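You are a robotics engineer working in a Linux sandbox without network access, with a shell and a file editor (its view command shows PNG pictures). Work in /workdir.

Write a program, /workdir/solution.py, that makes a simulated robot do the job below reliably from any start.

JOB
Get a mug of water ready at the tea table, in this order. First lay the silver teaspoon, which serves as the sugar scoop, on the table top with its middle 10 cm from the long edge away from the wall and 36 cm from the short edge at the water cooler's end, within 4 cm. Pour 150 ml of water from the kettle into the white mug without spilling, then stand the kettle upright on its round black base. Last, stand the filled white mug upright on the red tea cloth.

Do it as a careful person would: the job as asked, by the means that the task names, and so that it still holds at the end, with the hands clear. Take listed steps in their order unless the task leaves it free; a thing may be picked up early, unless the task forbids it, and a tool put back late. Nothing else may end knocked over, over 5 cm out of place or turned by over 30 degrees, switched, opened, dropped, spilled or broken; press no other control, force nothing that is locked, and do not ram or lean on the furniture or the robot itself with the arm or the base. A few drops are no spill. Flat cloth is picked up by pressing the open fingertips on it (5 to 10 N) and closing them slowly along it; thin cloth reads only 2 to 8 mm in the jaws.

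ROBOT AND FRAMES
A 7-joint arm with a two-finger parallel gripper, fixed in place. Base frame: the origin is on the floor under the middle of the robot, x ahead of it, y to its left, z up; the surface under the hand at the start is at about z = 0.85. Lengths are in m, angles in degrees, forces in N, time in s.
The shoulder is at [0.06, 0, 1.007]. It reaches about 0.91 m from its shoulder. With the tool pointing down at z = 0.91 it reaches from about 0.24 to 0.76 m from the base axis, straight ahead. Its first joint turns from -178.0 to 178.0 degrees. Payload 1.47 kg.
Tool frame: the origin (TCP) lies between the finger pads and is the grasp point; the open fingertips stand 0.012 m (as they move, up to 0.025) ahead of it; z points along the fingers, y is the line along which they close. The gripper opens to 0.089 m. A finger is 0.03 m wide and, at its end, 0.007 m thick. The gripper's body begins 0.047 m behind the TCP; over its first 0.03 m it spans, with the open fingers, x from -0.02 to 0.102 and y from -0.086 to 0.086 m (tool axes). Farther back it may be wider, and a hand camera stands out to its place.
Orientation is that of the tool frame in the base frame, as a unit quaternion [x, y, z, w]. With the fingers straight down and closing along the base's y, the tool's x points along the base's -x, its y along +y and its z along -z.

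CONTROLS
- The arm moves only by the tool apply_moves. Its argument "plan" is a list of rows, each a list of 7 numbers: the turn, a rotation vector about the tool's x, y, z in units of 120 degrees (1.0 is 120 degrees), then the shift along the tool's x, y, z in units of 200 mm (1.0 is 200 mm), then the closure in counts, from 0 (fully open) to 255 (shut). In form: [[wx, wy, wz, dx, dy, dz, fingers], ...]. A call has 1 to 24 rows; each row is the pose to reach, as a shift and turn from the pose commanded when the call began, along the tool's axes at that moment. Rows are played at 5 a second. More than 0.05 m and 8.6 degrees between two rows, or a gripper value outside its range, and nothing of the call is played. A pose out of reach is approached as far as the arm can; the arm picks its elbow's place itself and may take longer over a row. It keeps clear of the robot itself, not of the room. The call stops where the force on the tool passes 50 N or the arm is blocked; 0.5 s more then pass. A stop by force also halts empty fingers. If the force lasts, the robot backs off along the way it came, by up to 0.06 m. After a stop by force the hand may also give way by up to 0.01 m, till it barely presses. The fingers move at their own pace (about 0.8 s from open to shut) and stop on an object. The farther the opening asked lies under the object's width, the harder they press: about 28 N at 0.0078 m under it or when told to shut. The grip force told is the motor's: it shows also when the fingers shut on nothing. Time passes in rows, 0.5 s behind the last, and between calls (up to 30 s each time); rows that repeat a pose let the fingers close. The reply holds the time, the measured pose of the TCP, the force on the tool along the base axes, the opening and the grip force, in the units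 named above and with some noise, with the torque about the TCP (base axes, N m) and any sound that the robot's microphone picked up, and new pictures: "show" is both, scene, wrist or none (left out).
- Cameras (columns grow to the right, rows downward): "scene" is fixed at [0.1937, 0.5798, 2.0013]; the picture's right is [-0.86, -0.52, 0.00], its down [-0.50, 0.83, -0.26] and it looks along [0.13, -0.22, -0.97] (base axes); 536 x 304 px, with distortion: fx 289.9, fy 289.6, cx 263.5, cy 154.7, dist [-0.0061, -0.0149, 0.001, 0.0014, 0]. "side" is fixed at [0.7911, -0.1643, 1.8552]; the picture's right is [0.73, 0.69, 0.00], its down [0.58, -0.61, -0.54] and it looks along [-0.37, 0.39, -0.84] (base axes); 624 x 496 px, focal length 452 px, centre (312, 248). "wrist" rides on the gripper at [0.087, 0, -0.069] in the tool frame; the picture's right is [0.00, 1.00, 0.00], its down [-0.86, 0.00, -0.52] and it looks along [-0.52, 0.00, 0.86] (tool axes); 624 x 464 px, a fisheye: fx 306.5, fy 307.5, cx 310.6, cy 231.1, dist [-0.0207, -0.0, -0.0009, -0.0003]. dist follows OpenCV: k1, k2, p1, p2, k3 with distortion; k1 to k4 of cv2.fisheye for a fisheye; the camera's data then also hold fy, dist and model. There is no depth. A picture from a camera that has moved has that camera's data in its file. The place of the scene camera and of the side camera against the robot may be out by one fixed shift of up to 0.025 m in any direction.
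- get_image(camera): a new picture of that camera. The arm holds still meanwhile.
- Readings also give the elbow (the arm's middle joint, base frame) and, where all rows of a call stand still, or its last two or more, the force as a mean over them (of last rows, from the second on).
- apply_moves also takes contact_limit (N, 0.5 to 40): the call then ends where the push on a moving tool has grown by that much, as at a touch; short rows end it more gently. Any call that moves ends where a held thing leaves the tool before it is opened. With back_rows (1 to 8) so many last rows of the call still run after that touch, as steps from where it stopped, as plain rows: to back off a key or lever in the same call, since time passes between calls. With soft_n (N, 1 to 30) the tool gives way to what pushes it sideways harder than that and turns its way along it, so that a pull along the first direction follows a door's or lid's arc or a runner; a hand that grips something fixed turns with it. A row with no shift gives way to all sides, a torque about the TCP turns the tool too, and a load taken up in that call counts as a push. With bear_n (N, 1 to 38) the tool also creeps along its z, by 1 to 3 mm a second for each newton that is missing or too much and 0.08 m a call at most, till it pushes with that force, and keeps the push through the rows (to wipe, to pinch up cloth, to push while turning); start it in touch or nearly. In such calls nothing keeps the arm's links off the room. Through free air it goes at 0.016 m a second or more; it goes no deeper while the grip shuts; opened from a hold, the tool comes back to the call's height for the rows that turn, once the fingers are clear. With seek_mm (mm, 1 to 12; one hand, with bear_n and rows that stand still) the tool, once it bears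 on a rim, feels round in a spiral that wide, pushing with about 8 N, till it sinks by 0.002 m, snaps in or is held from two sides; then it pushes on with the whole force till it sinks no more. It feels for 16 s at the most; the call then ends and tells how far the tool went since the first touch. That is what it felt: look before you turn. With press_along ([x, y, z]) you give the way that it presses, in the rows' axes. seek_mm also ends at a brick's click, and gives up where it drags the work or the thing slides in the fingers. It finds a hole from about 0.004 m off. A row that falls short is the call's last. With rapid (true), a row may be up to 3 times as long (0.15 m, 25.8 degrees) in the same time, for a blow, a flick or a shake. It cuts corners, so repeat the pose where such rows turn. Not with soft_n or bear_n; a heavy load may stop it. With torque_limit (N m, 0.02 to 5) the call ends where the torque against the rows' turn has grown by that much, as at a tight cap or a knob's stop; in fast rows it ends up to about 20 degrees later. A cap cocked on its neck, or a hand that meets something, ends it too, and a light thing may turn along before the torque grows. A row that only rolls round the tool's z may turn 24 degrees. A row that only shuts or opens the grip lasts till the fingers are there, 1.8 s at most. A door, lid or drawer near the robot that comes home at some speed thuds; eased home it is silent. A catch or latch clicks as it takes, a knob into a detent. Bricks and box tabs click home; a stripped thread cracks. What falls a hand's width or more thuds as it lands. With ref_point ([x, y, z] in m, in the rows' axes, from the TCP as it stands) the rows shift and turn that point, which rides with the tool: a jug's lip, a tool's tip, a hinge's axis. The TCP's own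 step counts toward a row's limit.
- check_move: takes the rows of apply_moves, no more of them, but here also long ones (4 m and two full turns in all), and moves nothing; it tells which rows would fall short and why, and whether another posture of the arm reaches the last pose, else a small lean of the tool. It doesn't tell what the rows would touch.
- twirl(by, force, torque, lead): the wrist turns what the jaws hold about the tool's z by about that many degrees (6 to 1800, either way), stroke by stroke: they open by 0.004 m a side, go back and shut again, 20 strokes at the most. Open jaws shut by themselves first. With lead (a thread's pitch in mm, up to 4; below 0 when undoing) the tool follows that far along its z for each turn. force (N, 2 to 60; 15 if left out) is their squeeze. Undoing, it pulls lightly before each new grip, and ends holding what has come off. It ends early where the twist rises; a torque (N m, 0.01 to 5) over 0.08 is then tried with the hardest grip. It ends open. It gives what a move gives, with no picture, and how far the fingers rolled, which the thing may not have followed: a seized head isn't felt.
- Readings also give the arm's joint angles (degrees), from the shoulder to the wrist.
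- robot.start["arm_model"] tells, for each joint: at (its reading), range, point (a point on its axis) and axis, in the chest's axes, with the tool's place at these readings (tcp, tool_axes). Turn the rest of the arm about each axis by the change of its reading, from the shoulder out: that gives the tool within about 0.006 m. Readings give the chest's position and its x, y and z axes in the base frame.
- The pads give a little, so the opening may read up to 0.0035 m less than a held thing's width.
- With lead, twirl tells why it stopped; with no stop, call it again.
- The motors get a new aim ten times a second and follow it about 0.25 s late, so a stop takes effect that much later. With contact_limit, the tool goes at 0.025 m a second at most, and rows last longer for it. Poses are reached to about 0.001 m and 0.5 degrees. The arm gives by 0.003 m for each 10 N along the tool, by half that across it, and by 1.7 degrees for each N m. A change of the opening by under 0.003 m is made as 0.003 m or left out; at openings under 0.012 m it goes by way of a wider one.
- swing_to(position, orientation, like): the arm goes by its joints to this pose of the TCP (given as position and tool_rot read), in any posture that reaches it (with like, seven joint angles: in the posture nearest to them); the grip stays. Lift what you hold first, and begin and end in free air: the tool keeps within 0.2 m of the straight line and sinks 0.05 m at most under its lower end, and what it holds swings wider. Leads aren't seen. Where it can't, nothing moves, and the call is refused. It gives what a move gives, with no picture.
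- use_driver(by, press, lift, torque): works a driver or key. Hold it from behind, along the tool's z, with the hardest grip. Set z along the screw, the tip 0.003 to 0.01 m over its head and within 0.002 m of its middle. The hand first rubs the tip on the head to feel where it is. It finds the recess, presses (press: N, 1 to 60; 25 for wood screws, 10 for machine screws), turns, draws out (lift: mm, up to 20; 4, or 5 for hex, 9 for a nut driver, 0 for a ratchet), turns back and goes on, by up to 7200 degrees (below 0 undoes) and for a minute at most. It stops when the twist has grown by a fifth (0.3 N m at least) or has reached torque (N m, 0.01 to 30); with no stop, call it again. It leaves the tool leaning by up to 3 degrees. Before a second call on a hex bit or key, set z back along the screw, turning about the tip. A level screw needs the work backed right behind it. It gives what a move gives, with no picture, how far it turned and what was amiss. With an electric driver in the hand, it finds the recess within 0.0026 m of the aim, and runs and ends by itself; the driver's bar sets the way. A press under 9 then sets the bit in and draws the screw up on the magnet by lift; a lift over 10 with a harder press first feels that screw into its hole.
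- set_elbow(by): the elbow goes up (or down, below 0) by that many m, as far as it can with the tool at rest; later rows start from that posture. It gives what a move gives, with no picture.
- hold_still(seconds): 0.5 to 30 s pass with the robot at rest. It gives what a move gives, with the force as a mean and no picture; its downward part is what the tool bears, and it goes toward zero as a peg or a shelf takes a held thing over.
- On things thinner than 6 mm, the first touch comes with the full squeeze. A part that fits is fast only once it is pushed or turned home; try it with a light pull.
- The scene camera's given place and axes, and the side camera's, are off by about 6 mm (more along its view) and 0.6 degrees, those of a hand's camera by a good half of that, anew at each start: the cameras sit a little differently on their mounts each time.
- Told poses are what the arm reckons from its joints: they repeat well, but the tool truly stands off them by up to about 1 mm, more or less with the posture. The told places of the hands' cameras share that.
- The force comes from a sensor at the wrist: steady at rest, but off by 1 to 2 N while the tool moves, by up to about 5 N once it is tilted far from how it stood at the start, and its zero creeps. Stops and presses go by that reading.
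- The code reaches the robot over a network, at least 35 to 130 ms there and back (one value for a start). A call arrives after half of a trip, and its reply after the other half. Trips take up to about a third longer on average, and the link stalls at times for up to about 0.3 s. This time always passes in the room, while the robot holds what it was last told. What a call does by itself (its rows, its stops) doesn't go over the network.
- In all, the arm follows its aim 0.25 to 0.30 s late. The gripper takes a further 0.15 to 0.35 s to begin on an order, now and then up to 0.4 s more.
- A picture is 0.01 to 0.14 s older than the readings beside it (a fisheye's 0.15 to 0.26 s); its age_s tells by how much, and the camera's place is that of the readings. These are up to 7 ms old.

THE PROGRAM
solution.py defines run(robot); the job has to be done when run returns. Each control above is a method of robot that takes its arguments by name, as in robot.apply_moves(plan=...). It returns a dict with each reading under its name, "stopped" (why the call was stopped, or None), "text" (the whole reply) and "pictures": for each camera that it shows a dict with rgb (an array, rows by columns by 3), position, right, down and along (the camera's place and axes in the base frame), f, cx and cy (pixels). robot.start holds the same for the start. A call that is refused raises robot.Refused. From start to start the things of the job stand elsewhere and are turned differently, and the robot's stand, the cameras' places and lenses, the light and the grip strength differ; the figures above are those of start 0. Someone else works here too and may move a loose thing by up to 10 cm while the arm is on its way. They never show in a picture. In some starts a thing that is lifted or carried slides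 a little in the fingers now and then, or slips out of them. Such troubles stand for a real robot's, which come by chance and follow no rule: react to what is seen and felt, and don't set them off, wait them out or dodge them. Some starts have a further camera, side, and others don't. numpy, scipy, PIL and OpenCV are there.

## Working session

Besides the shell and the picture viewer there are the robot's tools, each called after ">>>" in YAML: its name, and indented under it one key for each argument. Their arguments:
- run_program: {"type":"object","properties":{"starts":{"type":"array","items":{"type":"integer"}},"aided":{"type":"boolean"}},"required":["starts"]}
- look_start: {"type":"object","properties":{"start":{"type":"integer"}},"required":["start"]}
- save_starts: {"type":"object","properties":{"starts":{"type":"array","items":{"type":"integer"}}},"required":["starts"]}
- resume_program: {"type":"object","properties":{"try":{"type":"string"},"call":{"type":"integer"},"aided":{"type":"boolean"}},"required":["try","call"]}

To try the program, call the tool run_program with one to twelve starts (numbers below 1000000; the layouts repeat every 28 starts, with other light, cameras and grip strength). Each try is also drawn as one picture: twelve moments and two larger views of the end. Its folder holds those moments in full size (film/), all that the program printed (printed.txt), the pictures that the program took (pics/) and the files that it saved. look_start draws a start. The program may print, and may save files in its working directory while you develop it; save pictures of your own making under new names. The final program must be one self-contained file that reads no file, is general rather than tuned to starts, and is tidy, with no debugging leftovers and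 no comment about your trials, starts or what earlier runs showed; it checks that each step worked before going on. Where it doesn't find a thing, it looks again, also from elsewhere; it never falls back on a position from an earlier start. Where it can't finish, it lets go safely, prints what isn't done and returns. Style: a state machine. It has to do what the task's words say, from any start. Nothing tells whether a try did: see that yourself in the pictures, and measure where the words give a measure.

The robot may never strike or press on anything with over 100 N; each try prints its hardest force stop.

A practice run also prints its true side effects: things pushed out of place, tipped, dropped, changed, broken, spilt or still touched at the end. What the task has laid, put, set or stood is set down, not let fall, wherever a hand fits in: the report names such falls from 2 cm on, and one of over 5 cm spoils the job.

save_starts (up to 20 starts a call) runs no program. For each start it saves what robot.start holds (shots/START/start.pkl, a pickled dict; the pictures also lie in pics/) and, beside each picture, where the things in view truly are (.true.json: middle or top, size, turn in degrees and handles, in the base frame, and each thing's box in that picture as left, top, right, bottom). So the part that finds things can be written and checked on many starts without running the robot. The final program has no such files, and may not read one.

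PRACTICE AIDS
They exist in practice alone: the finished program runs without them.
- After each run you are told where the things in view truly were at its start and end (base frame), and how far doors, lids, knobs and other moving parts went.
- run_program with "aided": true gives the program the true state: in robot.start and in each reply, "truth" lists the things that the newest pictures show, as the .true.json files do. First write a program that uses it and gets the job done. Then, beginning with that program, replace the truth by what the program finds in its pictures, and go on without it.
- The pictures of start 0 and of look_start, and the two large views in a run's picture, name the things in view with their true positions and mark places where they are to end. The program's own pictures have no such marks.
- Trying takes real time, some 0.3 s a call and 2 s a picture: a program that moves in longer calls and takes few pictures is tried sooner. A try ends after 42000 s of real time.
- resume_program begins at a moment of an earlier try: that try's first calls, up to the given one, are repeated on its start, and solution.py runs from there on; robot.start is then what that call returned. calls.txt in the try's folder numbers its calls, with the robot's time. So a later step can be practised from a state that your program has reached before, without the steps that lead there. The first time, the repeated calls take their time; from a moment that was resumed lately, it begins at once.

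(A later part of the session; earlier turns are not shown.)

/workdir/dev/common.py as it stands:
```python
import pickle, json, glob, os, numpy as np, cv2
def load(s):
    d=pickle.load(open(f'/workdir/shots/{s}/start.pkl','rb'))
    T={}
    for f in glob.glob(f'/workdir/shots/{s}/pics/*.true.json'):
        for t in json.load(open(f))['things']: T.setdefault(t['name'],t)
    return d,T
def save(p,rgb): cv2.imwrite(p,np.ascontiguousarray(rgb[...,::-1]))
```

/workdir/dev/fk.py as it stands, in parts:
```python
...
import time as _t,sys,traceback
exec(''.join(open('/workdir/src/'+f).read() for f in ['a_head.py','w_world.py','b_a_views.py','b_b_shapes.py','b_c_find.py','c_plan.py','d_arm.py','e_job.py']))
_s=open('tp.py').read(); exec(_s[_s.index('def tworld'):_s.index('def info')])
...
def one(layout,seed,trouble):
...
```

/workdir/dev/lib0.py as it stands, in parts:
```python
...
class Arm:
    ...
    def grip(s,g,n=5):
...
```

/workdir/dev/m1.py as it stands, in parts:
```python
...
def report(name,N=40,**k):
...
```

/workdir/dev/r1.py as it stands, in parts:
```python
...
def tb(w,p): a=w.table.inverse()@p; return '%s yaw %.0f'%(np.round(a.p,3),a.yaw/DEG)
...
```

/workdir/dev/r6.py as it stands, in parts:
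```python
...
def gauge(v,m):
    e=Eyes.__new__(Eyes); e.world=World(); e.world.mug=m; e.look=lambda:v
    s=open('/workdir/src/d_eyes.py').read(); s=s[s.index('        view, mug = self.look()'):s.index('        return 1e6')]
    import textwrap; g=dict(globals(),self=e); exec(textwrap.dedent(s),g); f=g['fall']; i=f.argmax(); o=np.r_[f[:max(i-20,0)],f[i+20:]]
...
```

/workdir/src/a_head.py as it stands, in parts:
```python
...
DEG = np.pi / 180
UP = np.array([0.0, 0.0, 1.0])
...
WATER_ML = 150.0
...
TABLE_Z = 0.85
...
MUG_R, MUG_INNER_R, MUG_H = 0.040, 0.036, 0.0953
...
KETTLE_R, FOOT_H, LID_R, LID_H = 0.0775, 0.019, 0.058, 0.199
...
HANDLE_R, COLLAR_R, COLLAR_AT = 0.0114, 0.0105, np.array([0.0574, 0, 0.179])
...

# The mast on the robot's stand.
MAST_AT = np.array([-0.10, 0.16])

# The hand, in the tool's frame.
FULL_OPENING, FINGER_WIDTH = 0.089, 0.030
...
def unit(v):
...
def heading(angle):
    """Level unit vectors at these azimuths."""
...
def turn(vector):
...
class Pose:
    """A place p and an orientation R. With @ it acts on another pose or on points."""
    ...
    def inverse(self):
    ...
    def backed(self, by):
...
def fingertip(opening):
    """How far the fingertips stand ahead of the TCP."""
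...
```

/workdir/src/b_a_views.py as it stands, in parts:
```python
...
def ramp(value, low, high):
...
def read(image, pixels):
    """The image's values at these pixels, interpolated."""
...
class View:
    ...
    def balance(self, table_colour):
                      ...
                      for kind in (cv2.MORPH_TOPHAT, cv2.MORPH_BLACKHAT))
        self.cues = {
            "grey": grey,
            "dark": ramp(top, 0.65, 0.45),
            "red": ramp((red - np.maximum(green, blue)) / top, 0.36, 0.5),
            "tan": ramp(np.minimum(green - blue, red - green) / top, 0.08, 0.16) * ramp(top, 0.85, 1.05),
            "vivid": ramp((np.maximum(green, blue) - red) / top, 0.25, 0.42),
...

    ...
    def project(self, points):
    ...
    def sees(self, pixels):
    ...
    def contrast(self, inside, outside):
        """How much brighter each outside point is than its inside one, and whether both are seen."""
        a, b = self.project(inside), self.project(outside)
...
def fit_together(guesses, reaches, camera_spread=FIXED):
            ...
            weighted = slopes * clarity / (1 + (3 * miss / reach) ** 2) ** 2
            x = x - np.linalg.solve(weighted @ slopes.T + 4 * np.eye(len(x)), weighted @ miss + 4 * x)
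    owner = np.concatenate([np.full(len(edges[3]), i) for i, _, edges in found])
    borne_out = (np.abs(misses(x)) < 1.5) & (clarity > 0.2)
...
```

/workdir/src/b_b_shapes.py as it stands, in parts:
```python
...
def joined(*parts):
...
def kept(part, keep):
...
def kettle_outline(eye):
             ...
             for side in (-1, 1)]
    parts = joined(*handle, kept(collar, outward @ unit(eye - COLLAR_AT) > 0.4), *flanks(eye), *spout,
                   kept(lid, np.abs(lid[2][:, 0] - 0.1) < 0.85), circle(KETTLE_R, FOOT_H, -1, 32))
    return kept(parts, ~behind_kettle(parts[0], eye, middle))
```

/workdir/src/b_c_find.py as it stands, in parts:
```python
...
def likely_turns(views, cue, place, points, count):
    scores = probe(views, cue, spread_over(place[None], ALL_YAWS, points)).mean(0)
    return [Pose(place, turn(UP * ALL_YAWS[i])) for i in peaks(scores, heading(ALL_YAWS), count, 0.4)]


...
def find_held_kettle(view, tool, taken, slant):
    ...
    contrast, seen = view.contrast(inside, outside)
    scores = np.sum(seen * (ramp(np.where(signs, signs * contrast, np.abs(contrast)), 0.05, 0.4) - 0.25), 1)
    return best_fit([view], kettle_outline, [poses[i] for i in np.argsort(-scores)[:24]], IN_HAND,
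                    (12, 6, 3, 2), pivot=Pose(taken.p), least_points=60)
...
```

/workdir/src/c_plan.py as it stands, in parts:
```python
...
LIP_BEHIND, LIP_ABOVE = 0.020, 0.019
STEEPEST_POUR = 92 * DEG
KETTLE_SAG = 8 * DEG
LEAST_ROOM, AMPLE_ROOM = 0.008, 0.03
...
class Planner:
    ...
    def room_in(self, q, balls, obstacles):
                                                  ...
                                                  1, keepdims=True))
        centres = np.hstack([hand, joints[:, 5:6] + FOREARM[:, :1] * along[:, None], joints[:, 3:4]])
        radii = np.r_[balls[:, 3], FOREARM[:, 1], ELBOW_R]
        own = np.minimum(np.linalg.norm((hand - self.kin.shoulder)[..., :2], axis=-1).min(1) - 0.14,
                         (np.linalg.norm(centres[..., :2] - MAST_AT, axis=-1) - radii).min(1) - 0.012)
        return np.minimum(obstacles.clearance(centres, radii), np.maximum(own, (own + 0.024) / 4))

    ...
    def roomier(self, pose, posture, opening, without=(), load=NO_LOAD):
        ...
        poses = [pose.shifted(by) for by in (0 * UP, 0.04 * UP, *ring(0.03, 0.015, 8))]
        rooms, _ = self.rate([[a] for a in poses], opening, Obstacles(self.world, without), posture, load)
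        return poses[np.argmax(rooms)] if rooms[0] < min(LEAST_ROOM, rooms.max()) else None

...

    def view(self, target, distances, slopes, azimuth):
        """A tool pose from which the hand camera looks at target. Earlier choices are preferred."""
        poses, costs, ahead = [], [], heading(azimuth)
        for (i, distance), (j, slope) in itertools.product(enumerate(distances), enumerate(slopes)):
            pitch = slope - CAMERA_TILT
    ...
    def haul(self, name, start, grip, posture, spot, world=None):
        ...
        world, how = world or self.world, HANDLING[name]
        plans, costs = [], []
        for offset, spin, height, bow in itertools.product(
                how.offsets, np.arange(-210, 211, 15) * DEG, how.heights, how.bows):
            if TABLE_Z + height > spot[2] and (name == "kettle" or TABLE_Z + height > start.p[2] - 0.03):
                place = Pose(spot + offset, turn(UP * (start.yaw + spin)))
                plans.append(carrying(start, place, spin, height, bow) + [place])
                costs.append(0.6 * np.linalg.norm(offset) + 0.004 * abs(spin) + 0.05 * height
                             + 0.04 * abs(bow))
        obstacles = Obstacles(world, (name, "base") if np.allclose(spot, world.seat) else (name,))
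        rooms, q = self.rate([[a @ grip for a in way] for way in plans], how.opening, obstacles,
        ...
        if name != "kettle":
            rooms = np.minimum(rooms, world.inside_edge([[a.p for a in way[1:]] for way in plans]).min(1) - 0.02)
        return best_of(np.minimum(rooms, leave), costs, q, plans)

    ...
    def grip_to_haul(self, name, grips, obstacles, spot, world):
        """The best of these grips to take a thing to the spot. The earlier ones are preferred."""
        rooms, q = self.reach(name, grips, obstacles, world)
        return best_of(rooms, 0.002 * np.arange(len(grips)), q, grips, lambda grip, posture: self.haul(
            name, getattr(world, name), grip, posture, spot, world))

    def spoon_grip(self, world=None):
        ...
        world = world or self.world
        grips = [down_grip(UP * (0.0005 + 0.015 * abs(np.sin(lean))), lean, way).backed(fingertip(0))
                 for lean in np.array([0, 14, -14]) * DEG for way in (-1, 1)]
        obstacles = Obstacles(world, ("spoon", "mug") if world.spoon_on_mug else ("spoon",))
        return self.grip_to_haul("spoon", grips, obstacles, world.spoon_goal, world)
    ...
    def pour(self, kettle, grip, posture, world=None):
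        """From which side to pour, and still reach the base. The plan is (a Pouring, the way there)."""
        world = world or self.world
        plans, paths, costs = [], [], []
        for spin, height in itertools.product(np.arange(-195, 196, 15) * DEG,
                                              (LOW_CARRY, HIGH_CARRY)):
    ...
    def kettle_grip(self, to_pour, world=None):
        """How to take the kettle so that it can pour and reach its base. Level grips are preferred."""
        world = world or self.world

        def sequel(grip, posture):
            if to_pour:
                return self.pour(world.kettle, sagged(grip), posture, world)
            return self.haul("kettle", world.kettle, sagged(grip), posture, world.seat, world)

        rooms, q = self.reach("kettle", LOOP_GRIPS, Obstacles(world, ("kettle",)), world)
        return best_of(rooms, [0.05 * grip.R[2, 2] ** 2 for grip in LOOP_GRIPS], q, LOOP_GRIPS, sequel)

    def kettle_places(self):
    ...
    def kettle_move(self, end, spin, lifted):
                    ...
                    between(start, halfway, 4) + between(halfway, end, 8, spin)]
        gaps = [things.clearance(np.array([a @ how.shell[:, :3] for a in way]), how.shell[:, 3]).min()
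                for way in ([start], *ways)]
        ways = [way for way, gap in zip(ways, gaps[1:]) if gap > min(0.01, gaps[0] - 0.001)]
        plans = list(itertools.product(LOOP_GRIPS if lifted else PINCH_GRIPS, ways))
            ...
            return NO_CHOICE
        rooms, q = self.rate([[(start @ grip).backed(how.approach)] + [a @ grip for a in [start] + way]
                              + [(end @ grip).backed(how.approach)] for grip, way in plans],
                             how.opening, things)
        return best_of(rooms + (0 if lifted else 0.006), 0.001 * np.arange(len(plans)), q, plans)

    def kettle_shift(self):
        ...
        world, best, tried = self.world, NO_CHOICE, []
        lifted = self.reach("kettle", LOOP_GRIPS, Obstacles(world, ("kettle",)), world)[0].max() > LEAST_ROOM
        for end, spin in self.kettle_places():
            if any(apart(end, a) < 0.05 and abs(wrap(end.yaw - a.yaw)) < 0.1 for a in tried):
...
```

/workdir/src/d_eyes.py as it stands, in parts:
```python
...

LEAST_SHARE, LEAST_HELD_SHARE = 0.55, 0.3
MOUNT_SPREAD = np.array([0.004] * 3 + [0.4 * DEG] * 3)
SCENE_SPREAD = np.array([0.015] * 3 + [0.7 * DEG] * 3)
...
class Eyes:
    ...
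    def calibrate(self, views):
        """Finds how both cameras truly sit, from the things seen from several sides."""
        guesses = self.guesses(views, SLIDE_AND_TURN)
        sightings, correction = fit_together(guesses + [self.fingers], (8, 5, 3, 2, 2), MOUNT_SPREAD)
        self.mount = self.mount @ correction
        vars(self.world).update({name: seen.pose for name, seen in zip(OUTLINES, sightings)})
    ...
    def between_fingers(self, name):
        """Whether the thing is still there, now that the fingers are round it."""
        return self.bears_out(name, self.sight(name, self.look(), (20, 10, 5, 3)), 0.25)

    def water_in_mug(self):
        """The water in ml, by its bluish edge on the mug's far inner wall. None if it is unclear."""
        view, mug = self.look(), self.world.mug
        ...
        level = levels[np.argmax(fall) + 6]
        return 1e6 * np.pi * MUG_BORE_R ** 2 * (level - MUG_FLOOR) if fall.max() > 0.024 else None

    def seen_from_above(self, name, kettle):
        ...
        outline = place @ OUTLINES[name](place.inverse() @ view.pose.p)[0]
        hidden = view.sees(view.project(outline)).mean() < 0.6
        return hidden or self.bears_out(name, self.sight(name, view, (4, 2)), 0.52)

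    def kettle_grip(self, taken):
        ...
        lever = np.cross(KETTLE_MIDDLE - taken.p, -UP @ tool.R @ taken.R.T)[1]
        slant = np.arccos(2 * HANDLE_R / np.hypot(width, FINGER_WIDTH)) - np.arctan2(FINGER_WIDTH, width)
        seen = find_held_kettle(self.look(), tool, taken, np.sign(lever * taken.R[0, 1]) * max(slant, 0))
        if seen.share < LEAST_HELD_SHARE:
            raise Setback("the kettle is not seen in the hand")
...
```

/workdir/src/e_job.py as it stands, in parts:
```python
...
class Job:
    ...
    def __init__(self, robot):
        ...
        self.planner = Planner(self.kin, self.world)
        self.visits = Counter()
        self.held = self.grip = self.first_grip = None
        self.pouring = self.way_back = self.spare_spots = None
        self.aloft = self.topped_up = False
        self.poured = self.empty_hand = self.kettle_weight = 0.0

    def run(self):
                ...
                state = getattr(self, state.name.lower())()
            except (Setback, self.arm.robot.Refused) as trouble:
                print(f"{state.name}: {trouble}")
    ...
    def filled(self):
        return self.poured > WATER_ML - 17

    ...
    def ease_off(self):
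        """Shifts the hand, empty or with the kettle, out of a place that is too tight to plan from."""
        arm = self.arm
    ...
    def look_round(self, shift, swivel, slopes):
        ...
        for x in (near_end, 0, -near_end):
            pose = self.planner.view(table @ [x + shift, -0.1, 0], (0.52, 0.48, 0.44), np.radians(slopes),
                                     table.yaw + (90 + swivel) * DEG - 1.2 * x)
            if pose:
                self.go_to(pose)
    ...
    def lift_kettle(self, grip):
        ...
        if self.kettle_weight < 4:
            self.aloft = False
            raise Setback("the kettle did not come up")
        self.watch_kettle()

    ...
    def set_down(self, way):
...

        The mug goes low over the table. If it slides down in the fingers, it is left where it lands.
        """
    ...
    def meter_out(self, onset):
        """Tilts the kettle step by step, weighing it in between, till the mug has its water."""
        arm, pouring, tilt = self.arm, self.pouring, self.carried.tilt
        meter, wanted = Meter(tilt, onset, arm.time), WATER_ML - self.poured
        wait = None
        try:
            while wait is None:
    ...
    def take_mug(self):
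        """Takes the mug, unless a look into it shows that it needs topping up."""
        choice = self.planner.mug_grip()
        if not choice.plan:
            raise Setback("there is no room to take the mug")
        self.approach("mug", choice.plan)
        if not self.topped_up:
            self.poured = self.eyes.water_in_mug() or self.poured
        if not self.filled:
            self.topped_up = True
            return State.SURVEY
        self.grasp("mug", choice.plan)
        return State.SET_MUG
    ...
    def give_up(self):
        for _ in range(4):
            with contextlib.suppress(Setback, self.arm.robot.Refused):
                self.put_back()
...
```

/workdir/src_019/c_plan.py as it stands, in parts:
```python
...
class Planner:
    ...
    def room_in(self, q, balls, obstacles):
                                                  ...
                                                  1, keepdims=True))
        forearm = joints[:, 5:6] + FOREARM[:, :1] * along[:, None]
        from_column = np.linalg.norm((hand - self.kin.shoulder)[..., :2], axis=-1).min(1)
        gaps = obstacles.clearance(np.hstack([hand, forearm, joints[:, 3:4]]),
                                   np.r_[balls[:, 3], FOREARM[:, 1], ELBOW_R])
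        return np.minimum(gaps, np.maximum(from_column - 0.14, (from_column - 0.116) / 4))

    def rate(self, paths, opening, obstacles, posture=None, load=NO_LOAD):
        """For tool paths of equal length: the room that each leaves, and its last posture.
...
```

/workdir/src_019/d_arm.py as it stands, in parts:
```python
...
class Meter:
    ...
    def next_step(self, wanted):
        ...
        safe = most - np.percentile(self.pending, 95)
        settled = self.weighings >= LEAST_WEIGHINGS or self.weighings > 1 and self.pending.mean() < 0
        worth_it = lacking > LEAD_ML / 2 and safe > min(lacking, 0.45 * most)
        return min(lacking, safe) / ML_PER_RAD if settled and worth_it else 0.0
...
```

```bash
cd /workdir; rm -rf src_020pre; cp -r src src_020pre; python3 - <<'EOF'
def sub(f,a,b):
    p='/workdir/src/'+f; s=open(p).read(); assert s.count(a)==1,(f,a,s.count(a)); open(p,'w').write(s.replace(a,b))
sub('b_a_views.py','''        self.cues = {
''','''        warmth = np.minimum(green - blue, red - green) / top
        self.cues = {
''')
sub('b_a_views.py','ramp(np.minimum(green - blue, red - green) / top, 0.08, 0.16)','ramp(warmth, 0.08, 0.16)')
sub('b_a_views.py','"""How much brighter each outside point is than its inside one, and whether both are seen."""','"""How much brighter each outside point is than its inside one, and if both are seen."""')
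sub('b_a_views.py','''            x = x - np.linalg.solve(weighted @ slopes.T + 4 * np.eye(len(x)), weighted @ miss + 4 * x)
''','''            stiffness = weighted @ slopes.T + 4 * np.eye(len(x))
            x = x - np.linalg.solve(stiffness, weighted @ miss + 4 * x)
''')
sub('b_b_shapes.py','''    parts = joined(*handle, kept(collar, outward @ unit(eye - COLLAR_AT) > 0.4), *flanks(eye), *spout,
                   kept(lid, np.abs(lid[2][:, 0] - 0.1) < 0.85), circle(KETTLE_R, FOOT_H, -1, 32))
''','''    parts = joined(*handle, kept(collar, outward @ unit(eye - COLLAR_AT) > 0.4), *flanks(eye),
                   *spout, kept(lid, np.abs(lid[2][:, 0] - 0.1) < 0.85),
                   circle(KETTLE_R, FOOT_H, -1, 32))
''')
sub('b_c_find.py','''    return [Pose(place, turn(UP * ALL_YAWS[i])) for i in peaks(scores, heading(ALL_YAWS), count, 0.4)]
''','''    likeliest = peaks(scores, heading(ALL_YAWS), count, 0.4)
    return [Pose(place, turn(UP * yaw)) for yaw in ALL_YAWS[likeliest]]
''')
sub('b_c_find.py','''    scores = np.sum(seen * (ramp(np.where(signs, signs * contrast, np.abs(contrast)), 0.05, 0.4) - 0.25), 1)
''','''    contrast = np.where(signs, signs * contrast, np.abs(contrast))
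    scores = np.sum(seen * (ramp(contrast, 0.05, 0.4) - 0.25), 1)
''')
sub('c_plan.py','''        centres = np.hstack([hand, joints[:, 5:6] + FOREARM[:, :1] * along[:, None], joints[:, 3:4]])
        radii = np.r_[balls[:, 3], FOREARM[:, 1], ELBOW_R]
        own = np.minimum(np.linalg.norm((hand - self.kin.shoulder)[..., :2], axis=-1).min(1) - 0.14,
                         (np.linalg.norm(centres[..., :2] - MAST_AT, axis=-1) - radii).min(1) - 0.012)
''','''        forearm = joints[:, 5:6] + FOREARM[:, :1] * along[:, None]
        centres = np.hstack([hand, forearm, joints[:, 3:4]])
        radii = np.r_[balls[:, 3], FOREARM[:, 1], ELBOW_R]
        column = np.linalg.norm((hand - self.kin.shoulder)[..., :2], axis=-1) - COLUMN_R
        mast = np.linalg.norm(centres[..., :2] - MAST_AT, axis=-1) - radii - MAST_R
        own = np.minimum(column.min(1), mast.min(1))
''')
sub('a_head.py','''# The mast on the robot's stand.
MAST_AT = np.array([-0.10, 0.16])
''','''# The robot's own column, with a margin, and the mast on its stand.
COLUMN_R, MAST_R, MAST_AT = 0.14, 0.012, np.array([-0.10, 0.16])
''')
sub('c_plan.py','''        rooms, _ = self.rate([[a] for a in poses], opening, Obstacles(self.world, without), posture, load)
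''','''        obstacles = Obstacles(self.world, without)
        rooms, _ = self.rate([[a] for a in poses], opening, obstacles, posture, load)
''')
sub('c_plan.py','''        plans, costs = [], []
        for offset, spin, height, bow in itertools.product(
                how.offsets, np.arange(-210, 211, 15) * DEG, how.heights, how.bows):
            if TABLE_Z + height > spot[2] and (name == "kettle" or TABLE_Z + height > start.p[2] - 0.03):
                place = Pose(spot + offset, turn(UP * (start.yaw + spin)))
                plans.append(carrying(start, place, spin, height, bow) + [place])
                costs.append(0.6 * np.linalg.norm(offset) + 0.004 * abs(spin) + 0.05 * height
                             + 0.04 * abs(bow))
''','''        lowest = spot[2] if name == "kettle" else max(spot[2], start.p[2] - 0.03)
        heights = [height for height in how.heights if TABLE_Z + height > lowest] or how.heights
        plans, costs = [], []
        for offset, spin, height, bow in itertools.product(
                how.offsets, np.arange(-210, 211, 15) * DEG, heights, how.bows):
            place = Pose(spot + offset, turn(UP * (start.yaw + spin)))
            plans.append(carrying(start, place, spin, height, bow) + [place])
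            costs.append(0.6 * np.linalg.norm(offset) + 0.004 * abs(spin) + 0.05 * height
                         + 0.04 * abs(bow))
''')
sub('c_plan.py','''            rooms = np.minimum(rooms, world.inside_edge([[a.p for a in way[1:]] for way in plans]).min(1) - 0.02)
''','''            inside = world.inside_edge([[a.p for a in way[1:]] for way in plans])
            rooms = np.minimum(rooms, inside.min(1) - 0.02)
''')
sub('c_plan.py','''        rooms, q = self.reach(name, grips, obstacles, world)
        return best_of(rooms, 0.002 * np.arange(len(grips)), q, grips, lambda grip, posture: self.haul(
            name, getattr(world, name), grip, posture, spot, world))
''','''        def sequel(grip, posture):
            return self.haul(name, getattr(world, name), grip, posture, spot, world)

        rooms, q = self.reach(name, grips, obstacles, world)
        return best_of(rooms, 0.002 * np.arange(len(grips)), q, grips, sequel)
''')
sub('c_plan.py','''        grips = [down_grip(UP * (0.0005 + 0.015 * abs(np.sin(lean))), lean, way).backed(fingertip(0))
                 for lean in np.array([0, 14, -14]) * DEG for way in (-1, 1)]
''','''        tips = [down_grip(UP * (0.0005 + FINGER_WIDTH / 2 * abs(np.sin(lean))), lean, way)
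                for lean in np.array([0, 14, -14]) * DEG for way in (-1, 1)]
        grips = [tip.backed(fingertip(0)) for tip in tips]
''')
sub('c_plan.py','"""From which side to pour, and still reach the base. The plan is (a Pouring, the way there)."""','''"""From which side to pour, and still reach the base.

        The plan is (a Pouring, the kettle's way there).
        """''')
sub('c_plan.py','"""How to take the kettle so that it can pour and reach its base. Level grips are preferred."""','"""How to take the kettle so that it can pour and reach its base, as level as can be."""')
sub('c_plan.py','''        return best_of(rooms, [0.05 * grip.R[2, 2] ** 2 for grip in LOOP_GRIPS], q, LOOP_GRIPS, sequel)
''','''        costs = [0.05 * grip.R[2, 2] ** 2 for grip in LOOP_GRIPS]
        return best_of(rooms, costs, q, LOOP_GRIPS, sequel)
''')
sub('c_plan.py','''        gaps = [things.clearance(np.array([a @ how.shell[:, :3] for a in way]), how.shell[:, 3]).min()
                for way in ([start], *ways)]
''','''        shells = [np.array([a @ KETTLE_SHELL[:, :3] for a in way]) for way in ([start], *ways)]
        gaps = [things.clearance(shell, KETTLE_SHELL[:, 3]).min() for shell in shells]
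''')
sub('c_plan.py','''        rooms, q = self.rate([[(start @ grip).backed(how.approach)] + [a @ grip for a in [start] + way]
                              + [(end @ grip).backed(how.approach)] for grip, way in plans],
                             how.opening, things)
''','''        paths = [[(start @ grip).backed(how.approach), *(a @ grip for a in [start] + way),
                  (end @ grip).backed(how.approach)] for grip, way in plans]
        rooms, q = self.rate(paths, how.opening, things)
''')
sub('c_plan.py','''        lifted = self.reach("kettle", LOOP_GRIPS, Obstacles(world, ("kettle",)), world)[0].max() > LEAST_ROOM
''','''        rooms, _ = self.reach("kettle", LOOP_GRIPS, Obstacles(world, ("kettle",)), world)
        lifted = rooms.max() > LEAST_ROOM
''')
sub('d_arm.py','''        settled = self.weighings >= LEAST_WEIGHINGS or self.weighings > 1 and self.pending.mean() < 0
''','''        settled = self.weighings >= (LEAST_WEIGHINGS if self.pending.mean() >= 0 else 2)
''')
sub('d_eyes.py','''        guesses = self.guesses(views, SLIDE_AND_TURN)
        sightings, correction = fit_together(guesses + [self.fingers], (8, 5, 3, 2, 2), MOUNT_SPREAD)
''','''        guesses = self.guesses(views, SLIDE_AND_TURN) + [self.fingers]
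        sightings, correction = fit_together(guesses, (8, 5, 3, 2, 2), MOUNT_SPREAD)
''')
sub('d_eyes.py','"""The water in ml, by its bluish edge on the mug\'s far inner wall. None if it is unclear."""','"""The water in ml, by its bluish edge on the mug\'s far inner wall. None if unclear."""')
sub('d_eyes.py','''        slant = np.arccos(2 * HANDLE_R / np.hypot(width, FINGER_WIDTH)) - np.arctan2(FINGER_WIDTH, width)
        seen = find_held_kettle(self.look(), tool, taken, np.sign(lever * taken.R[0, 1]) * max(slant, 0))
''','''        diagonal = np.hypot(width, FINGER_WIDTH)
        slant = max(np.arccos(2 * HANDLE_R / diagonal) - np.arctan2(FINGER_WIDTH, width), 0)
        seen = find_held_kettle(self.look(), tool, taken, np.sign(lever * taken.R[0, 1]) * slant)
''')
sub('d_eyes.py','''LEAST_SHARE, LEAST_HELD_SHARE = 0.55, 0.3
''','''LEAST_SHARE, LEAST_NEAR_SHARE, LEAST_HELD_SHARE = 0.55, 0.25, 0.3
LEAST_SCENE_SHARE = {"mug": 0.58, "base": 0.76}
''')
sub('d_eyes.py','''        return self.bears_out(name, self.sight(name, self.look(), (20, 10, 5, 3)), 0.25)
''','''        return self.bears_out(name, self.sight(name, self.look(), (20, 10, 5, 3)), LEAST_NEAR_SHARE)
''')
sub('d_eyes.py','''self.sight(name, view, (4, 2)), 0.52)''','''self.sight(name, view, (4, 2)), LEAST_SCENE_SHARE[name])''')
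sub('e_job.py','"""Shifts the hand, empty or with the kettle, out of a place that is too tight to plan from."""','"""Shifts the hand, empty or with the kettle, out of a place too tight to plan from."""')
sub('e_job.py','''            pose = self.planner.view(table @ [x + shift, -0.1, 0], (0.52, 0.48, 0.44), np.radians(slopes),
                                     table.yaw + (90 + swivel) * DEG - 1.2 * x)
''','''            target, azimuth = table @ [x + shift, -0.1, 0], table.yaw + (90 + swivel) * DEG - 1.2 * x
            pose = self.planner.view(target, (0.52, 0.48, 0.44), np.radians(slopes), azimuth)
''')
sub('e_job.py','The mug goes low over the table. If it slides down in the fingers, it is left where it lands.','The mug goes low over the table. If it slides down in the fingers, it stays where it lands.')
EOF
awk 'length>100 {print FILENAME":"FNR": "$0}' src/*.py
```

```text
src/d_eyes.py:166:         return hidden or self.bears_out(name, self.sight(name, view, (4, 2)), LEAST_SCENE_SHARE[name])
src/e_job.py:108:             target, azimuth = table @ [x + shift, -0.1, 0], table.yaw + (90 + swivel) * DEG - 1.2 * x
```

```bash
cd /workdir; python3 - <<'EOF'
def sub(f,a,b):
    p='/workdir/src/'+f; s=open(p).read(); assert s.count(a)==1,(f,a,s.count(a)); open(p,'w').write(s.replace(a,b))
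sub('d_eyes.py','''        hidden = view.sees(view.project(outline)).mean() < 0.6
        return hidden or self.bears_out(name, self.sight(name, view, (4, 2)), LEAST_SCENE_SHARE[name])
''','''        if view.sees(view.project(outline)).mean() < 0.6:
            return True
        return self.bears_out(name, self.sight(name, view, (4, 2)), LEAST_SCENE_SHARE[name])
''')
sub('e_job.py','''            target, azimuth = table @ [x + shift, -0.1, 0], table.yaw + (90 + swivel) * DEG - 1.2 * x
            pose = self.planner.view(target, (0.52, 0.48, 0.44), np.radians(slopes), azimuth)
''','''            pose = self.planner.view(table @ [x + shift, -0.1, 0], np.radians(slopes),
                                     table.yaw + (90 + swivel) * DEG - 1.2 * x)
''')
sub('c_plan.py','''    def view(self, target, distances, slopes, azimuth):''','''    def view(self, target, slopes, azimuth):''')
sub('c_plan.py','''        for (i, distance), (j, slope) in itertools.product(enumerate(distances), enumerate(slopes)):''','''        for (i, distance), (j, slope) in itertools.product(enumerate(VIEW_FROM), enumerate(slopes)):''')
sub('c_plan.py','''STEEPEST_POUR = 92 * DEG
''','''VIEW_FROM = (0.52, 0.48, 0.44)
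STEEPEST_POUR = 92 * DEG
''')
EOF
awk 'length>100 {print FILENAME":"FNR": "$0}' src/*.py; cat dev/m4.py; cat dev/m1.py | head -60
```

```text
from m1 import *
for mp,ld,n in((80,20,4),(100,20,3),(100,20,5),(100,15,7),(130,20,5),(130,15,7)):
    vs.MOST_PENDING,vs.LEAD_ML,vs.LEAST_WEIGHINGS=mp,ld,n; report((mp,ld,n),60)
from vs import *
import vs
def trial(seed,al=1.5,k=13,slip=0,wanted=150,verbose=False,osd=1.2):
    r=np.random.default_rng(seed); on=(73.4+osd*r.normal())*DEG; S=28.3/DEG*(1+.03*r.normal()); st=dict(t=0,tilt=68*DEG,P=0,b=0,rw=0,q=0); sd=r.uniform(.08,.22); k*=np.exp(.08*r.normal()); lat=r.uniform(.04,.15)
    def adv(T,dth=0):
        W=[]; n=max(1,int(round(T/.025))); dt=T/n
        for i in range(n):
            st['tilt']+=dth/n; E=max(S*(st['tilt']-on)-st['P'],0); q=k*(E/50)**al; st['q']=max(q,st['q']); st['P']+=q*dt; st['t']+=dt; st['rw']+=.012*r.normal()*dt**.5; W.append(st['P'])
        return np.mean(W)
    def weigh(): adv(lat); P=adv(1.0); return -P/ML_PER_N+st['b']+st['rw']+.014*r.standard_t(5)
    load=weigh(); m=Meter(st['tilt'],73.4*DEG,st['t']-.5); m.weighed(st['t']-.5,load); cmd=st['tilt']; n=0
    while (wait:=m.time_to_stop(wanted,st['t'])) is None and st['t']<90:
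        step=m.next_step(wanted)
        if step:
            rows=int(np.ceil(step/(1.5*DEG))); adv(lat+.22); adv(.2*rows,step); adv(.28); cmd+=step; st['b']=sd*r.normal(); m.tilted(st['t']-.28-.2*rows,st['t']-.28,cmd); n+=1
            if n==2: st['tilt']+=slip*DEG
        load=weigh(); m.weighed(st['t']-.5,load)
        if verbose: print('%.1f tilt %.1f P %.0f est %.0f pend %.0f'%(st['t'],cmd/DEG,st['P'],m.poured(st['t']),m.pending.mean()))
    est=m.poured(st['t']+wait+STOP_LAG); adv(wait+lat+.25); adv(.8,-12*DEG); return st['P'],est,st['t'],st['q'],n
def report(name,N=40,**k):
    R=np.array([trial(s,**k) for s in range(N)]); print(name,R.mean(0).round(1),R.std(0).round(1),R[:,0].min().round(),R[:,0].max().round(),'maxq %.0f'%R[:,3].max(),flush=True)
if __name__=='__main__':
    trial(0,verbose=True)
    for mp,ld in():
        vs.MOST_PENDING,vs.LEAD_ML=mp,ld; report((mp,ld))
    vs.MOST_PENDING,vs.LEAD_ML=100,20
    report('al2.3',al=2.3,k=5.5); report('al1',al=1,k=19); report('slip+',slip=1.5); report('slip-',slip=-1.5); report('wide',osd=2.5); report('top',wanted=25)
```

```bash
cd /workdir; grep -A60 "take_mug call 9" data/019_start124/printed.txt | head -70; grep -h "gauge" data/01[89]*/printed.txt
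```

```text
   gauge 140 meter 150
   gauge 165 meter 150
   gauge 156 meter 150
   gauge 117 meter 150
   gauge 151 meter 150
   gauge 144 meter 150
   gauge 157 meter 150
   gauge 157 meter 150
   gauge 145 meter 151
   gauge 165 meter 150
   gauge 145 meter 150
   gauge 154 meter 150
```

```bash
cd /workdir; sed -n '/>> pour/,$p' data/019_start124/printed.txt | cut -c1-150; cd dev; export OMP_NUM_THREADS=1; cat > m5.py <<'EOF'
from m1 import *
for w in (15,20,35,150): report(w,60,wanted=w)
EOF
python3 m5.py
```

```text
>> pour call 43 t 95.9
   pour plan room 0.014 yaw -166 h 0.06
   in hand [ 1. -8. -2.] err lip [-0.  4.  3.] foot [-3. -1.  2.]
   sight above mug q0.88 shift 2 err -0,0/0
   in hand [-0.  0. -1.] err lip [-1.  2. -2.] foot [ 1. -6. -1.]
   sight above mug q0.84 shift 2 err -1,0/0
   in hand [-7.  0.  1.] err lip [-0.  1. -2.] foot [  1. -28.   1.]
   m t115.70 tilt 69.30 true 68.2 load 12.040 gone 0 pend -137
   m t118.40 tilt 75.93 true 75.8 load 12.160 gone 7 pend 23
   m t119.50 tilt 75.93 true 75.8 load 11.930 gone 49 pend 51
   m t120.60 tilt 75.93 true 75.8 load 11.820 gone 65 pend 41
   m t121.70 tilt 75.93 true 75.8 load 11.770 gone 69 pend 30
   m t122.80 tilt 75.93 true 75.8 load 11.740 gone 70 pend 23
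   m t125.70 tilt 78.59 true 78.0 load 11.450 gone 104 pend 65
   m t126.80 tilt 78.59 true 78.0 load 11.350 gone 118 pend 47
   m t127.90 tilt 78.59 true 78.6 load 11.250 gone 127 pend 35
   m t129.00 tilt 78.59 true 78.6 load 11.190 gone 133 pend 27
   m t130.10 tilt 78.59 true 78.6 load 11.150 gone 137 pend 21
   poured 150 onset 74.1
   in hand [-2.  0.  4.] err lip [-1.  5.  1.] foot [-2.  4.  1.]
>> seat_kettle call 69 t 139.8
   sight above base q0.88 shift 1 err 1,1/0
   in hand [-6. -2.  2.] err lip [-2.  3. -2.] foot [ -1. -16.  -1.]
   touch kettle True z -0.6
   seated [-0.  4. 16.] tilt 0
>> survey call 77 t 159.6
   swing off [ 1. -0. -1.  0.  0.  0.  0.]
   swing off [ 0. -0. -0.  0.  0. -0.  0.]
   found spoon 0,-0/-0 mug -1,-2/0 kettle 0,-3/-2 base 0,1/0 cloth ? others 3 
>> take_mug call 87 t 178.8
   sight close mug q0.72 shift 2 err -2,-3/0
   gauge 117 meter 150
>> survey call 90 t 184.5
   found spoon 1,0/0 mug -1,-2/0 kettle -0,-4/-2 base 0,1/0 cloth ? others 3 
>> take_kettle call 96 t 193.4
   sight lift q0.75 shift 1 err 1,-3/-1
   sight lift q0.57 shift 1 err 2,-2/-0
   in hand [ 1. -6. -1.] err lip [-1.  2.  2.] foot [-2. -3.  1.]
   in hand [ 1. -6. -1.] err lip [-0.  1.  2.] foot [-1. -2.  2.]
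   weight 11.95 slope 25
>> pour call 109 t 222.1
   pour plan room 0.011 yaw -162 h 0.13
   in hand [ 1. -7. -3.] err lip [-1.  4.  1.] foot [-1. -7.  1.]
   sight above mug q0.72 shift 2 err -0,0/0
   in hand [ 2.  0. -1.] err lip [-1.  2. -0.] foot [-1. -1. -0.]
   sight above mug q0.78 shift 2 err -1,0/0
   in hand [-1.  0. -1.] err lip [-1.  1. -1.] foot [ 0. -9. -1.]
   m t241.50 tilt 72.29 true 72.0 load 11.070 gone 0 pend -133
   m t243.80 tilt 76.32 true 75.8 load 11.110 gone 1 pend -23
   m t244.90 tilt 76.32 true 75.8 load 11.090 gone 1 pend -25
   m t246.80 tilt 77.85 true 77.4 load 11.060 gone 6 pend 12
   m t247.90 tilt 77.85 true 77.4 load 10.970 gone 20 pend 28
   m t249.00 tilt 77.85 true 77.4 load 10.970 gone 17 pend 18
   m t250.10 tilt 77.85 true 77.4 load 10.970 gone 12 pend 11
   m t251.20 tilt 77.85 true 77.4 load 10.960 gone 11 pend 8
   m t253.10 tilt 79.05 true 78.6 load 11.060 gone 19 pend 31
   m t254.20 tilt 79.05 true 78.6 load 11.040 gone 19 pend 20
   m t255.30 tilt 79.05 true 78.6 load 11.020 gone 16 pend 13
   m t256.40 tilt 79.05 true 78.6 load 11.000 gone 16 pend 11
   m t257.50 tilt 79.05 true 78.6 load 11.000 gone 13 pend 8
   m t259.40 tilt 80.18 true 79.1 load 10.950 gone 21 pend 31
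   m t260.50 tilt 80.18 true 79.1 load 10.900 gone 27 pend 26
   poured 150 onset 77.0
   in hand [ 2.  0. -1.] err lip [-1.  3.  2.] foot [-2.  0.  1.]
>> seat_kettle call 140 t 268.7
   sight above base q0.88 shift 1 err 1,1/0
   in hand [ 2. -0. -1.] err lip [0. 0. 3.] foot [-2. -2.  2.]
   touch kettle True z 2.6
   seated [ 0.  1. 16.] tilt 0
>> survey call 148 t 288.6
   found spoon -0,0/0 mug -1,-2/0 kettle 2,-1/-1 base 0,1/0 cloth ? others 3 
>> take_mug call 155 t 300.0
   sight close mug q0.69 shift 2 err -2,-3/0
   sight between mug q0.45 shift 0 err -2,-4/0
>> set_mug call 161 t 313.3
   touch mug True z 0.9
>> survey call 166 t 333.4
   found spoon 2,1/1 mug -1,-1/5 kettle 2,-1/-1 base 0,1/0 cloth ? others 3 
Done, with about 150 ml of water in the mug.
calls 172 sim 341.7 cpu 54 wall 10182
15 [18.  17.3 17.   5.   4. ] [8.  1.9 5.7 1.8 1.6] 0.0 35.0 maxq 9
20 [22.5 21.5 16.2  6.2  3.6] [8.2 1.9 4.8 2.  1.4] 0.0 41.0 maxq 11
35 [36.8 35.8 14.9 10.2  3. ] [7.5 1.2 3.5 2.2 0.9] 17.0 52.0 maxq 16
150 [148.8 150.2  19.1  36.2   2.5] [6.5 0.3 2.2 3.1 0.5] 136.0 166.0 maxq 44
```

```bash
cd /workdir; python3 - <<'EOF'
def sub(f,a,b):
    p='/workdir/src/'+f; s=open(p).read(); assert s.count(a)==1,(f,a,s.count(a)); open(p,'w').write(s.replace(a,b))
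sub('e_job.py','''        """Takes the mug, unless a look into it shows that it needs topping up."""
''','''        """Takes the mug, unless a look into it shows that it needs topping up.

        A level that has not risen since the last look is not believed.
        """
''')
sub('e_job.py','''        if not self.topped_up:
            self.poured = self.eyes.water_in_mug() or self.poured
        if not self.filled:
            self.topped_up = True
            return State.SURVEY
''','''        water = self.eyes.water_in_mug()
        if water > self.gauged + 4:
            self.poured = self.gauged = water
        if not self.filled:
            return State.SURVEY
''')
sub('e_job.py','''        self.aloft = self.topped_up = False
        self.poured = self.empty_hand = self.kettle_weight = 0.0
''','''        self.aloft = False
        self.poured = self.gauged = self.empty_hand = self.kettle_weight = 0.0
''')
sub('e_job.py','return self.poured > WATER_ML - 17','return self.poured > 0.9 * WATER_ML')
sub('d_eyes.py','far inner wall. None if unclear."""','far inner wall. 0 if none is seen."""')
sub('d_eyes.py','if fall.max() > 0.024 else None','if fall.max() > 0.024 else 0')
sub('e_job.py','''            except (Setback, self.arm.robot.Refused) as trouble:''','''            except self.troubles as trouble:''')
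sub('e_job.py','''            with contextlib.suppress(Setback, self.arm.robot.Refused):''','''            with contextlib.suppress(*self.troubles):''')
sub('e_job.py','''        self.visits = Counter()
''','''        self.troubles, self.visits = (Setback, robot.Refused, ValueError), Counter()
''')
EOF
./build.sh final; cd dev; export OMP_NUM_THREADS=1 OPENBLAS_NUM_THREADS=1; (timeout 570 python3 fk.py 1 32 1 3 5 7 9 11 13 15 17 19 > /tmp/fka.txt 2>&1 &) ; timeout 570 python3 fk.py 0 33 2 8 12 13 15 16 18 26 20 21 22 23 > /tmp/fkb.txt 2>&1; sleep 5; cat /tmp/fka.txt /tmp/fkb.txt
```

```text
1963 ../solution.py
1 3201 ok  167ml least -18 recover n 110 t 207 cpu 19  ['swing', 'moved base in pour'] {'SEAT_KETTLE: the base is not where it was': 1}
3 3203 ok  144ml least 7 take_kettle n 88 t 166 cpu 12  ['spoon slipped', 'swing'] {'LAY_SPOON: the spoon has left the fingers': 1}
5 3205 ok  162ml least 1 take_kettle n 86 t 166 cpu 17  ['swing', 'moved mug in seat_kettle'] 
7 3207 ok  151ml least 5 recover n 108 t 209 cpu 19  ['moved base in pour'] {'SEAT_KETTLE: the base is not where it was': 1}
9 3209 ok  159ml least 5 lay_spoon n 123 t 239 cpu 26  ['spoon slipped', 'swing', 'moved spoon in survey'] {'LAY_SPOON: the spoon has left the fingers': 1}
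11 3211 ok  165ml least 12 take_kettle n 109 t 213 cpu 13  ['swing', 'moved spoon in survey'] 
13 3213 ok  159ml least 10 survey n 120 t 236 cpu 14 room ['spoon slipped', 'swing', 'moved spoon in survey'] {'LAY_SPOON: the spoon has left the fingers': 1}
15 3215 ok  149ml least 11 take_spoon n 85 t 164 cpu 10  ['moved mug in survey'] 
17 3217 ok  158ml least 11 pour n 101 t 187 cpu 15  ['spoon slipped', 'swing', 'moved spoon in pour'] {'LAY_SPOON: the spoon has left the fingers': 1}
19 3219 ok  153ml least 7 seat_kettle n 87 t 168 cpu 12  ['moved mug in survey', 'swing'] 
2 3302 ok  147ml least 6 pour n 87 t 164 cpu 20  ['swing'] 
8 3308 FAIL 174ml least 10 survey n 86 t 170 cpu 18  ['swing'] 
12 3312 ok  146ml least 13 seat_kettle n 87 t 165 cpu 19  ['swing'] 
13 3313 ok  162ml least 9 make_room n 124 t 239 cpu 15 room ['swing'] {'POUR: there is no room to pour': 1}
15 3315 ok  151ml least 11 take_spoon n 110 t 215 cpu 18 room ['swing'] 
16 3316 ok  162ml least 14 take_kettle n 86 t 168 cpu 14  ['swing'] 
18 3318 ok  149ml least 7 pour n 88 t 162 cpu 18  ['swing'] 
26 3326 ok  156ml least 15 survey n 108 t 210 cpu 21 room ['swing'] 
20 3320 ok  150ml least 14 lay_spoon n 91 t 171 cpu 23  ['swing'] 
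21 3321 ok  167ml least 13 survey n 90 t 176 cpu 14  ['swing'] 
22 3322 ok  167ml least 19 take_kettle n 88 t 166 cpu 12  ['swing'] 
23 3323 ok  158ml least 8 take_kettle n 87 t 168 cpu 9  ['swing'] 
```

```bash
cd /workdir; python3 - <<'EOF'
def sub(f,a,b):
    p='/workdir/src/'+f; s=open(p).read(); assert s.count(a)==1,(f,a,s.count(a)); open(p,'w').write(s.replace(a,b))
sub('e_job.py','''        """Tilts the kettle step by step, weighing it in between, till the mug has its water."""
''','''        """Tilts the kettle step by step, weighing it in between, till the mug has its water.

        It aims a little low, since too little can be topped up and too much cannot be undone.
        """
''')
sub('e_job.py','WATER_ML - self.poured\n','0.98 * WATER_ML - self.poured\n')
EOF
./build.sh final; cd dev; export OMP_NUM_THREADS=1 OPENBLAS_NUM_THREADS=1; python3 fk.py 1 34 3 5 & python3 o8.py 019_start119 019_start125; wait; timeout 500 python3 o13.py 0 1 2>&1 | tail -8; cd ..; rm -rf src_020; cp -r src src_020
```

```text
1966 ../solution.py
019_start119 4 3  kettle 0.82@3/-0/z-1 base 0.96@2/0/z0 spoon 0.83@3/1/z0 mugs 0.92 0.94 0.82W 0.43W 
019_start119 24 3  kettle 0.84@3/-0/z0 base 0.96@1/0/z0 spoon 0.98@3/1/z0 mugs 0.94W 0.86 0.93 0.37W 
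019_start119 82 3  kettle 0.79@2/-1/z0 spoon 0.91@3/0/z0 mugs 0.93W 0.88 0.90 
019_start119 102 3  kettle 0.79@2/-1/z1 spoon 0.92@3/-0/z0 mugs 0.89W 0.85 0.91 
3 3403 FAIL 148ml least -8 take_kettle n 140 t 219 cpu 16  ['swing', 'moved mug in survey'] {'TAKE_MUG: there is no room to take the mug': 9, 'Not done: the mug is not on the tea cloth.': 1}
019_start125 4 3  kettle 0.86@4/-1/z-1 base 0.97@1/-0/z0 mugs 0.89 0.94 MISS {'spoon', 'mug'}
019_start125 12 2  kettle 0.84@5/-1/z-0 base 0.99@2/-0/z0 spoon 0.86@1/-0/z0 mugs 0.84 0.89 0.83W 
019_start125 30 3  kettle 0.83@4/-1/z-0 base 0.98@1/-0/z0 spoon 0.87@0/-0/z0 mugs 0.94 0.86 0.92W 
019_start125 40 3  kettle 0.82@4/-1/z-1 base 0.98@2/-0/z0 spoon 0.88@2/0/z0 mugs 0.93 0.94 0.93W 
019_start125 58 3  kettle 0.74@4/0/z0 base 0.74@3/-0/z0 spoon 0.86@1/-1/z0 mugs 0.92 0.88 0.92W 
019_start125 120 3  kettle 0.85@1/1/z-0 spoon 0.78@6/0/z0 mugs 0.88 0.88 0.89W 
5 3405 ok  147ml least 17 pour n 104 t 200 cpu 17  ['spoon slipped', 'moved base in lay_spoon', 'swing'] {'LAY_SPOON: the spoon has left the fingers': 1}
019_start125 138 3  kettle 0.85@1/1/z0 spoon 0.88@1/-1/z0 mugs 0.81W 0.88 0.86 
018_start96 50 [  2.14  13.26   0.7   23.1   -0.69   1.99   0.37  -2.54 -13.01   0.18]
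['0', '1'] 0.98s
0 [  1.03   0.63   0.58  20.5   -2.85  -6.77  -2.92  -4.97 -13.01  -2.16]
5 [ 1.6   1.19  0.67 22.88 -1.75 -4.7  -2.2  -3.67 -6.66 -1.28]
50 [ 3.84  3.24  0.77 27.15 -0.04  1.61  1.64 -1.13 -0.96  1.18]
95 [ 6.39  9.48  0.87 32.28  1.68  5.84  3.79  1.69  7.23  2.86]
100 [ 9.38 13.26  0.95 36.35  2.54  9.32  4.73  2.37 10.44  3.9 ]
```

```bash
cd /workdir/dev; export OMP_NUM_THREADS=1 OPENBLAS_NUM_THREADS=1; python3 fk.py 1 34 3 | head -30 | cut -c1-200; cat > /tmp/q.py <<'EOF'
import sys; sys.argv=['fk.py']
exec(open('fk.py').read().split("if __name__")[0])
one(3,3403,1)
w=J.world
for p,m in w.others: print(tb(w,p),m)
print('mug',tb(w,w.mug),'cloth',tb(w,w.cloth),'kettle',tb(w,w.kettle), 'shoulder', w.table.inverse()@J.kin.shoulder)
P=J.planner
grips = [Pose(R=turn(UP * (a + b) * DEG)) @ down_grip(UP * (MUG_H - 0.022), 0, -1) for a in (0, 20, -20, 40, -40) for b in (180, 0)]
rooms,q=P.reach('mug',grips,Obstacles(w,('mug',)),w); print(rooms.round(3))
for g,qq in zip(grips,q): print(P.haul('mug',w.mug,g,qq,w.cloth.p).room)
EOF
python3 /tmp/q.py
```

```text
>> survey 0
>> take_spoon 7
>> lay_spoon 12
>> survey 17
>> take_kettle 24 kettle [-0.161  0.081  0.   ] yaw -90 mug [ 0.06  -0.109  0.   ] yaw -90 base [-0.373  0.001  0.   ] yaw 114
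     ! swing
      tight 33 kettle min -0.002 ball 56/123 at [-0.074  0.108 -0.002] own 0.393 slack 48 sag 7
      tight 33 kettle min -0.003 ball 56/123 at [-0.074  0.111  0.007] own 0.393 slack 47 sag 7
      tight 33 kettle min -0.004 ball 56/123 at [-0.074  0.115  0.017] own 0.393 slack 46 sag 7
      tight 33 kettle min -0.005 ball 55/123 at [-0.064  0.096  0.029] own 0.392 slack 45 sag 7
      tight 33 kettle min -0.006 ball 55/123 at [-0.064  0.099  0.038] own 0.392 slack 45 sag 7
      tight 33 kettle min -0.008 ball 55/123 at [-0.064  0.101  0.044] own 0.392 slack 44 sag 7
      tight 33 kettle min -0.008 ball 55/123 at [-0.064  0.102  0.047] own 0.392 slack 44 sag 7
>> pour 35
>> seat_kettle 56
>> survey 62
>> take_mug 69
>> set_mug 73
>> survey 78
     ! moved mug in survey
>> take_mug 86
TAKE_MUG: there is no room to take the mug
>> recover 86 kettle [-0.371  0.001  0.016] yaw -74 mug [ 0.354 -0.022  0.   ] yaw -90 base [-0.373  0.001  0.   ] yaw 114
>> survey 86
>> take_mug 92
TAKE_MUG: there is no room to take the mug
>> recover 92 kettle [-0.371  0.001  0.016] yaw -74 mug [ 0.354 -0.022  0.   ] yaw -90 base [-0.373  0.001  0.   ] yaw 114
>> survey 92
>> take_mug 98
TAKE_MUG: there is no room to take the mugTraceback (most recent call last):
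  File "/workdir/dev/fk.py", line 138, in one
    with contextlib.redirect_stdout(sys.stdout if VERB else out): J=Job(RB); J.run()
                                                                             ~~~~~^^
  File "<string>", line 1423, in run
  File "/workdir/dev/fk.py", line 130, in g
    STATE.append(_n); VERB and print('>>',_n,RB.n,*['%s %s'%(k,tb(RB.w,getattr(RB.w,k))) for k in('kettle','mug','base') if _n in('take_kettle','recover')],flush=True); return _f(self)
                               ~~~~~^^^^^^^^^^^^^^^^^^^^^^^^^^^^^^^^^^^^^^^^^^^^^^^^^^^^^^^^^^^^^^^^^^^^^^^^^^^^^^^^^^^^^^^^^^^^^^^^^^^^^^^^^^^^^^^^^^^^^^^^^^^^^^^^^^^
BrokenPipeError: [Errno 32] Broken pipe
Traceback (most recent call last):
  File "/workdir/dev/fk.py", line 145, in <module>
    for l in L: one(l,seed*100+l,trouble)
                ~~~^^^^^^^^^^^^^^^^^^^^^^
  File "/workdir/dev/fk.py", line 142, in one
    print(layout,seed,'ok ' if ok else 'FAIL','%.0fml'%RB.inmug,'least %.0f %s'%(1000*RB.least[0],RB.least[1]),'n',RB.n,'t %.0f cpu %.0f'%(RB.t,_t.time()-t0),'room' if 'make_room' in STATE else '',RB.notes or '',dict(msgs) or '',flush=True)
    ~~~~~^^^^^^^^^^^^^^^^^^^^^^^^^^^^^^^^^^^^^^^^^^^^^^^^^^^^^^^^^^^^^^^^^^^^^^^^^^^^^^^^^^^^^^^^^^^^^^^^^^^^^^^^^^^^^^^^^^^^^^^^^^^^^^^^^^^^^^^^^^^^^^^^^^^^^^^^^^^^^^^^^^^^^^^^^^^^^^^^^^^^^^^^^^^^^^^^^^^^^^^^^^^^^^^^^^^^^^^^^^^^^^^^^^^^^^^
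BrokenPipeError: [Errno 32] Broken pipe
Exception ignored on flushing sys.stdout:
BrokenPipeError: [Errno 32] Broken pipe
Traceback (most recent call last):
  File "/tmp/q.py", line 2, in <module>
    exec(open('fk.py').read().split("if __name__")[0])
    ~~~~^^^^^^^^^^^^^^^^^^^^^^^^^^^^^^^^^^^^^^^^^^^^^^
  File "<string>", line 6
    _s=open('r1.py').read(); exec(_s[_s.index('def parts'):_s.index('
                                                                    ^
SyntaxError: unterminated string literal (detected at line 6)
```

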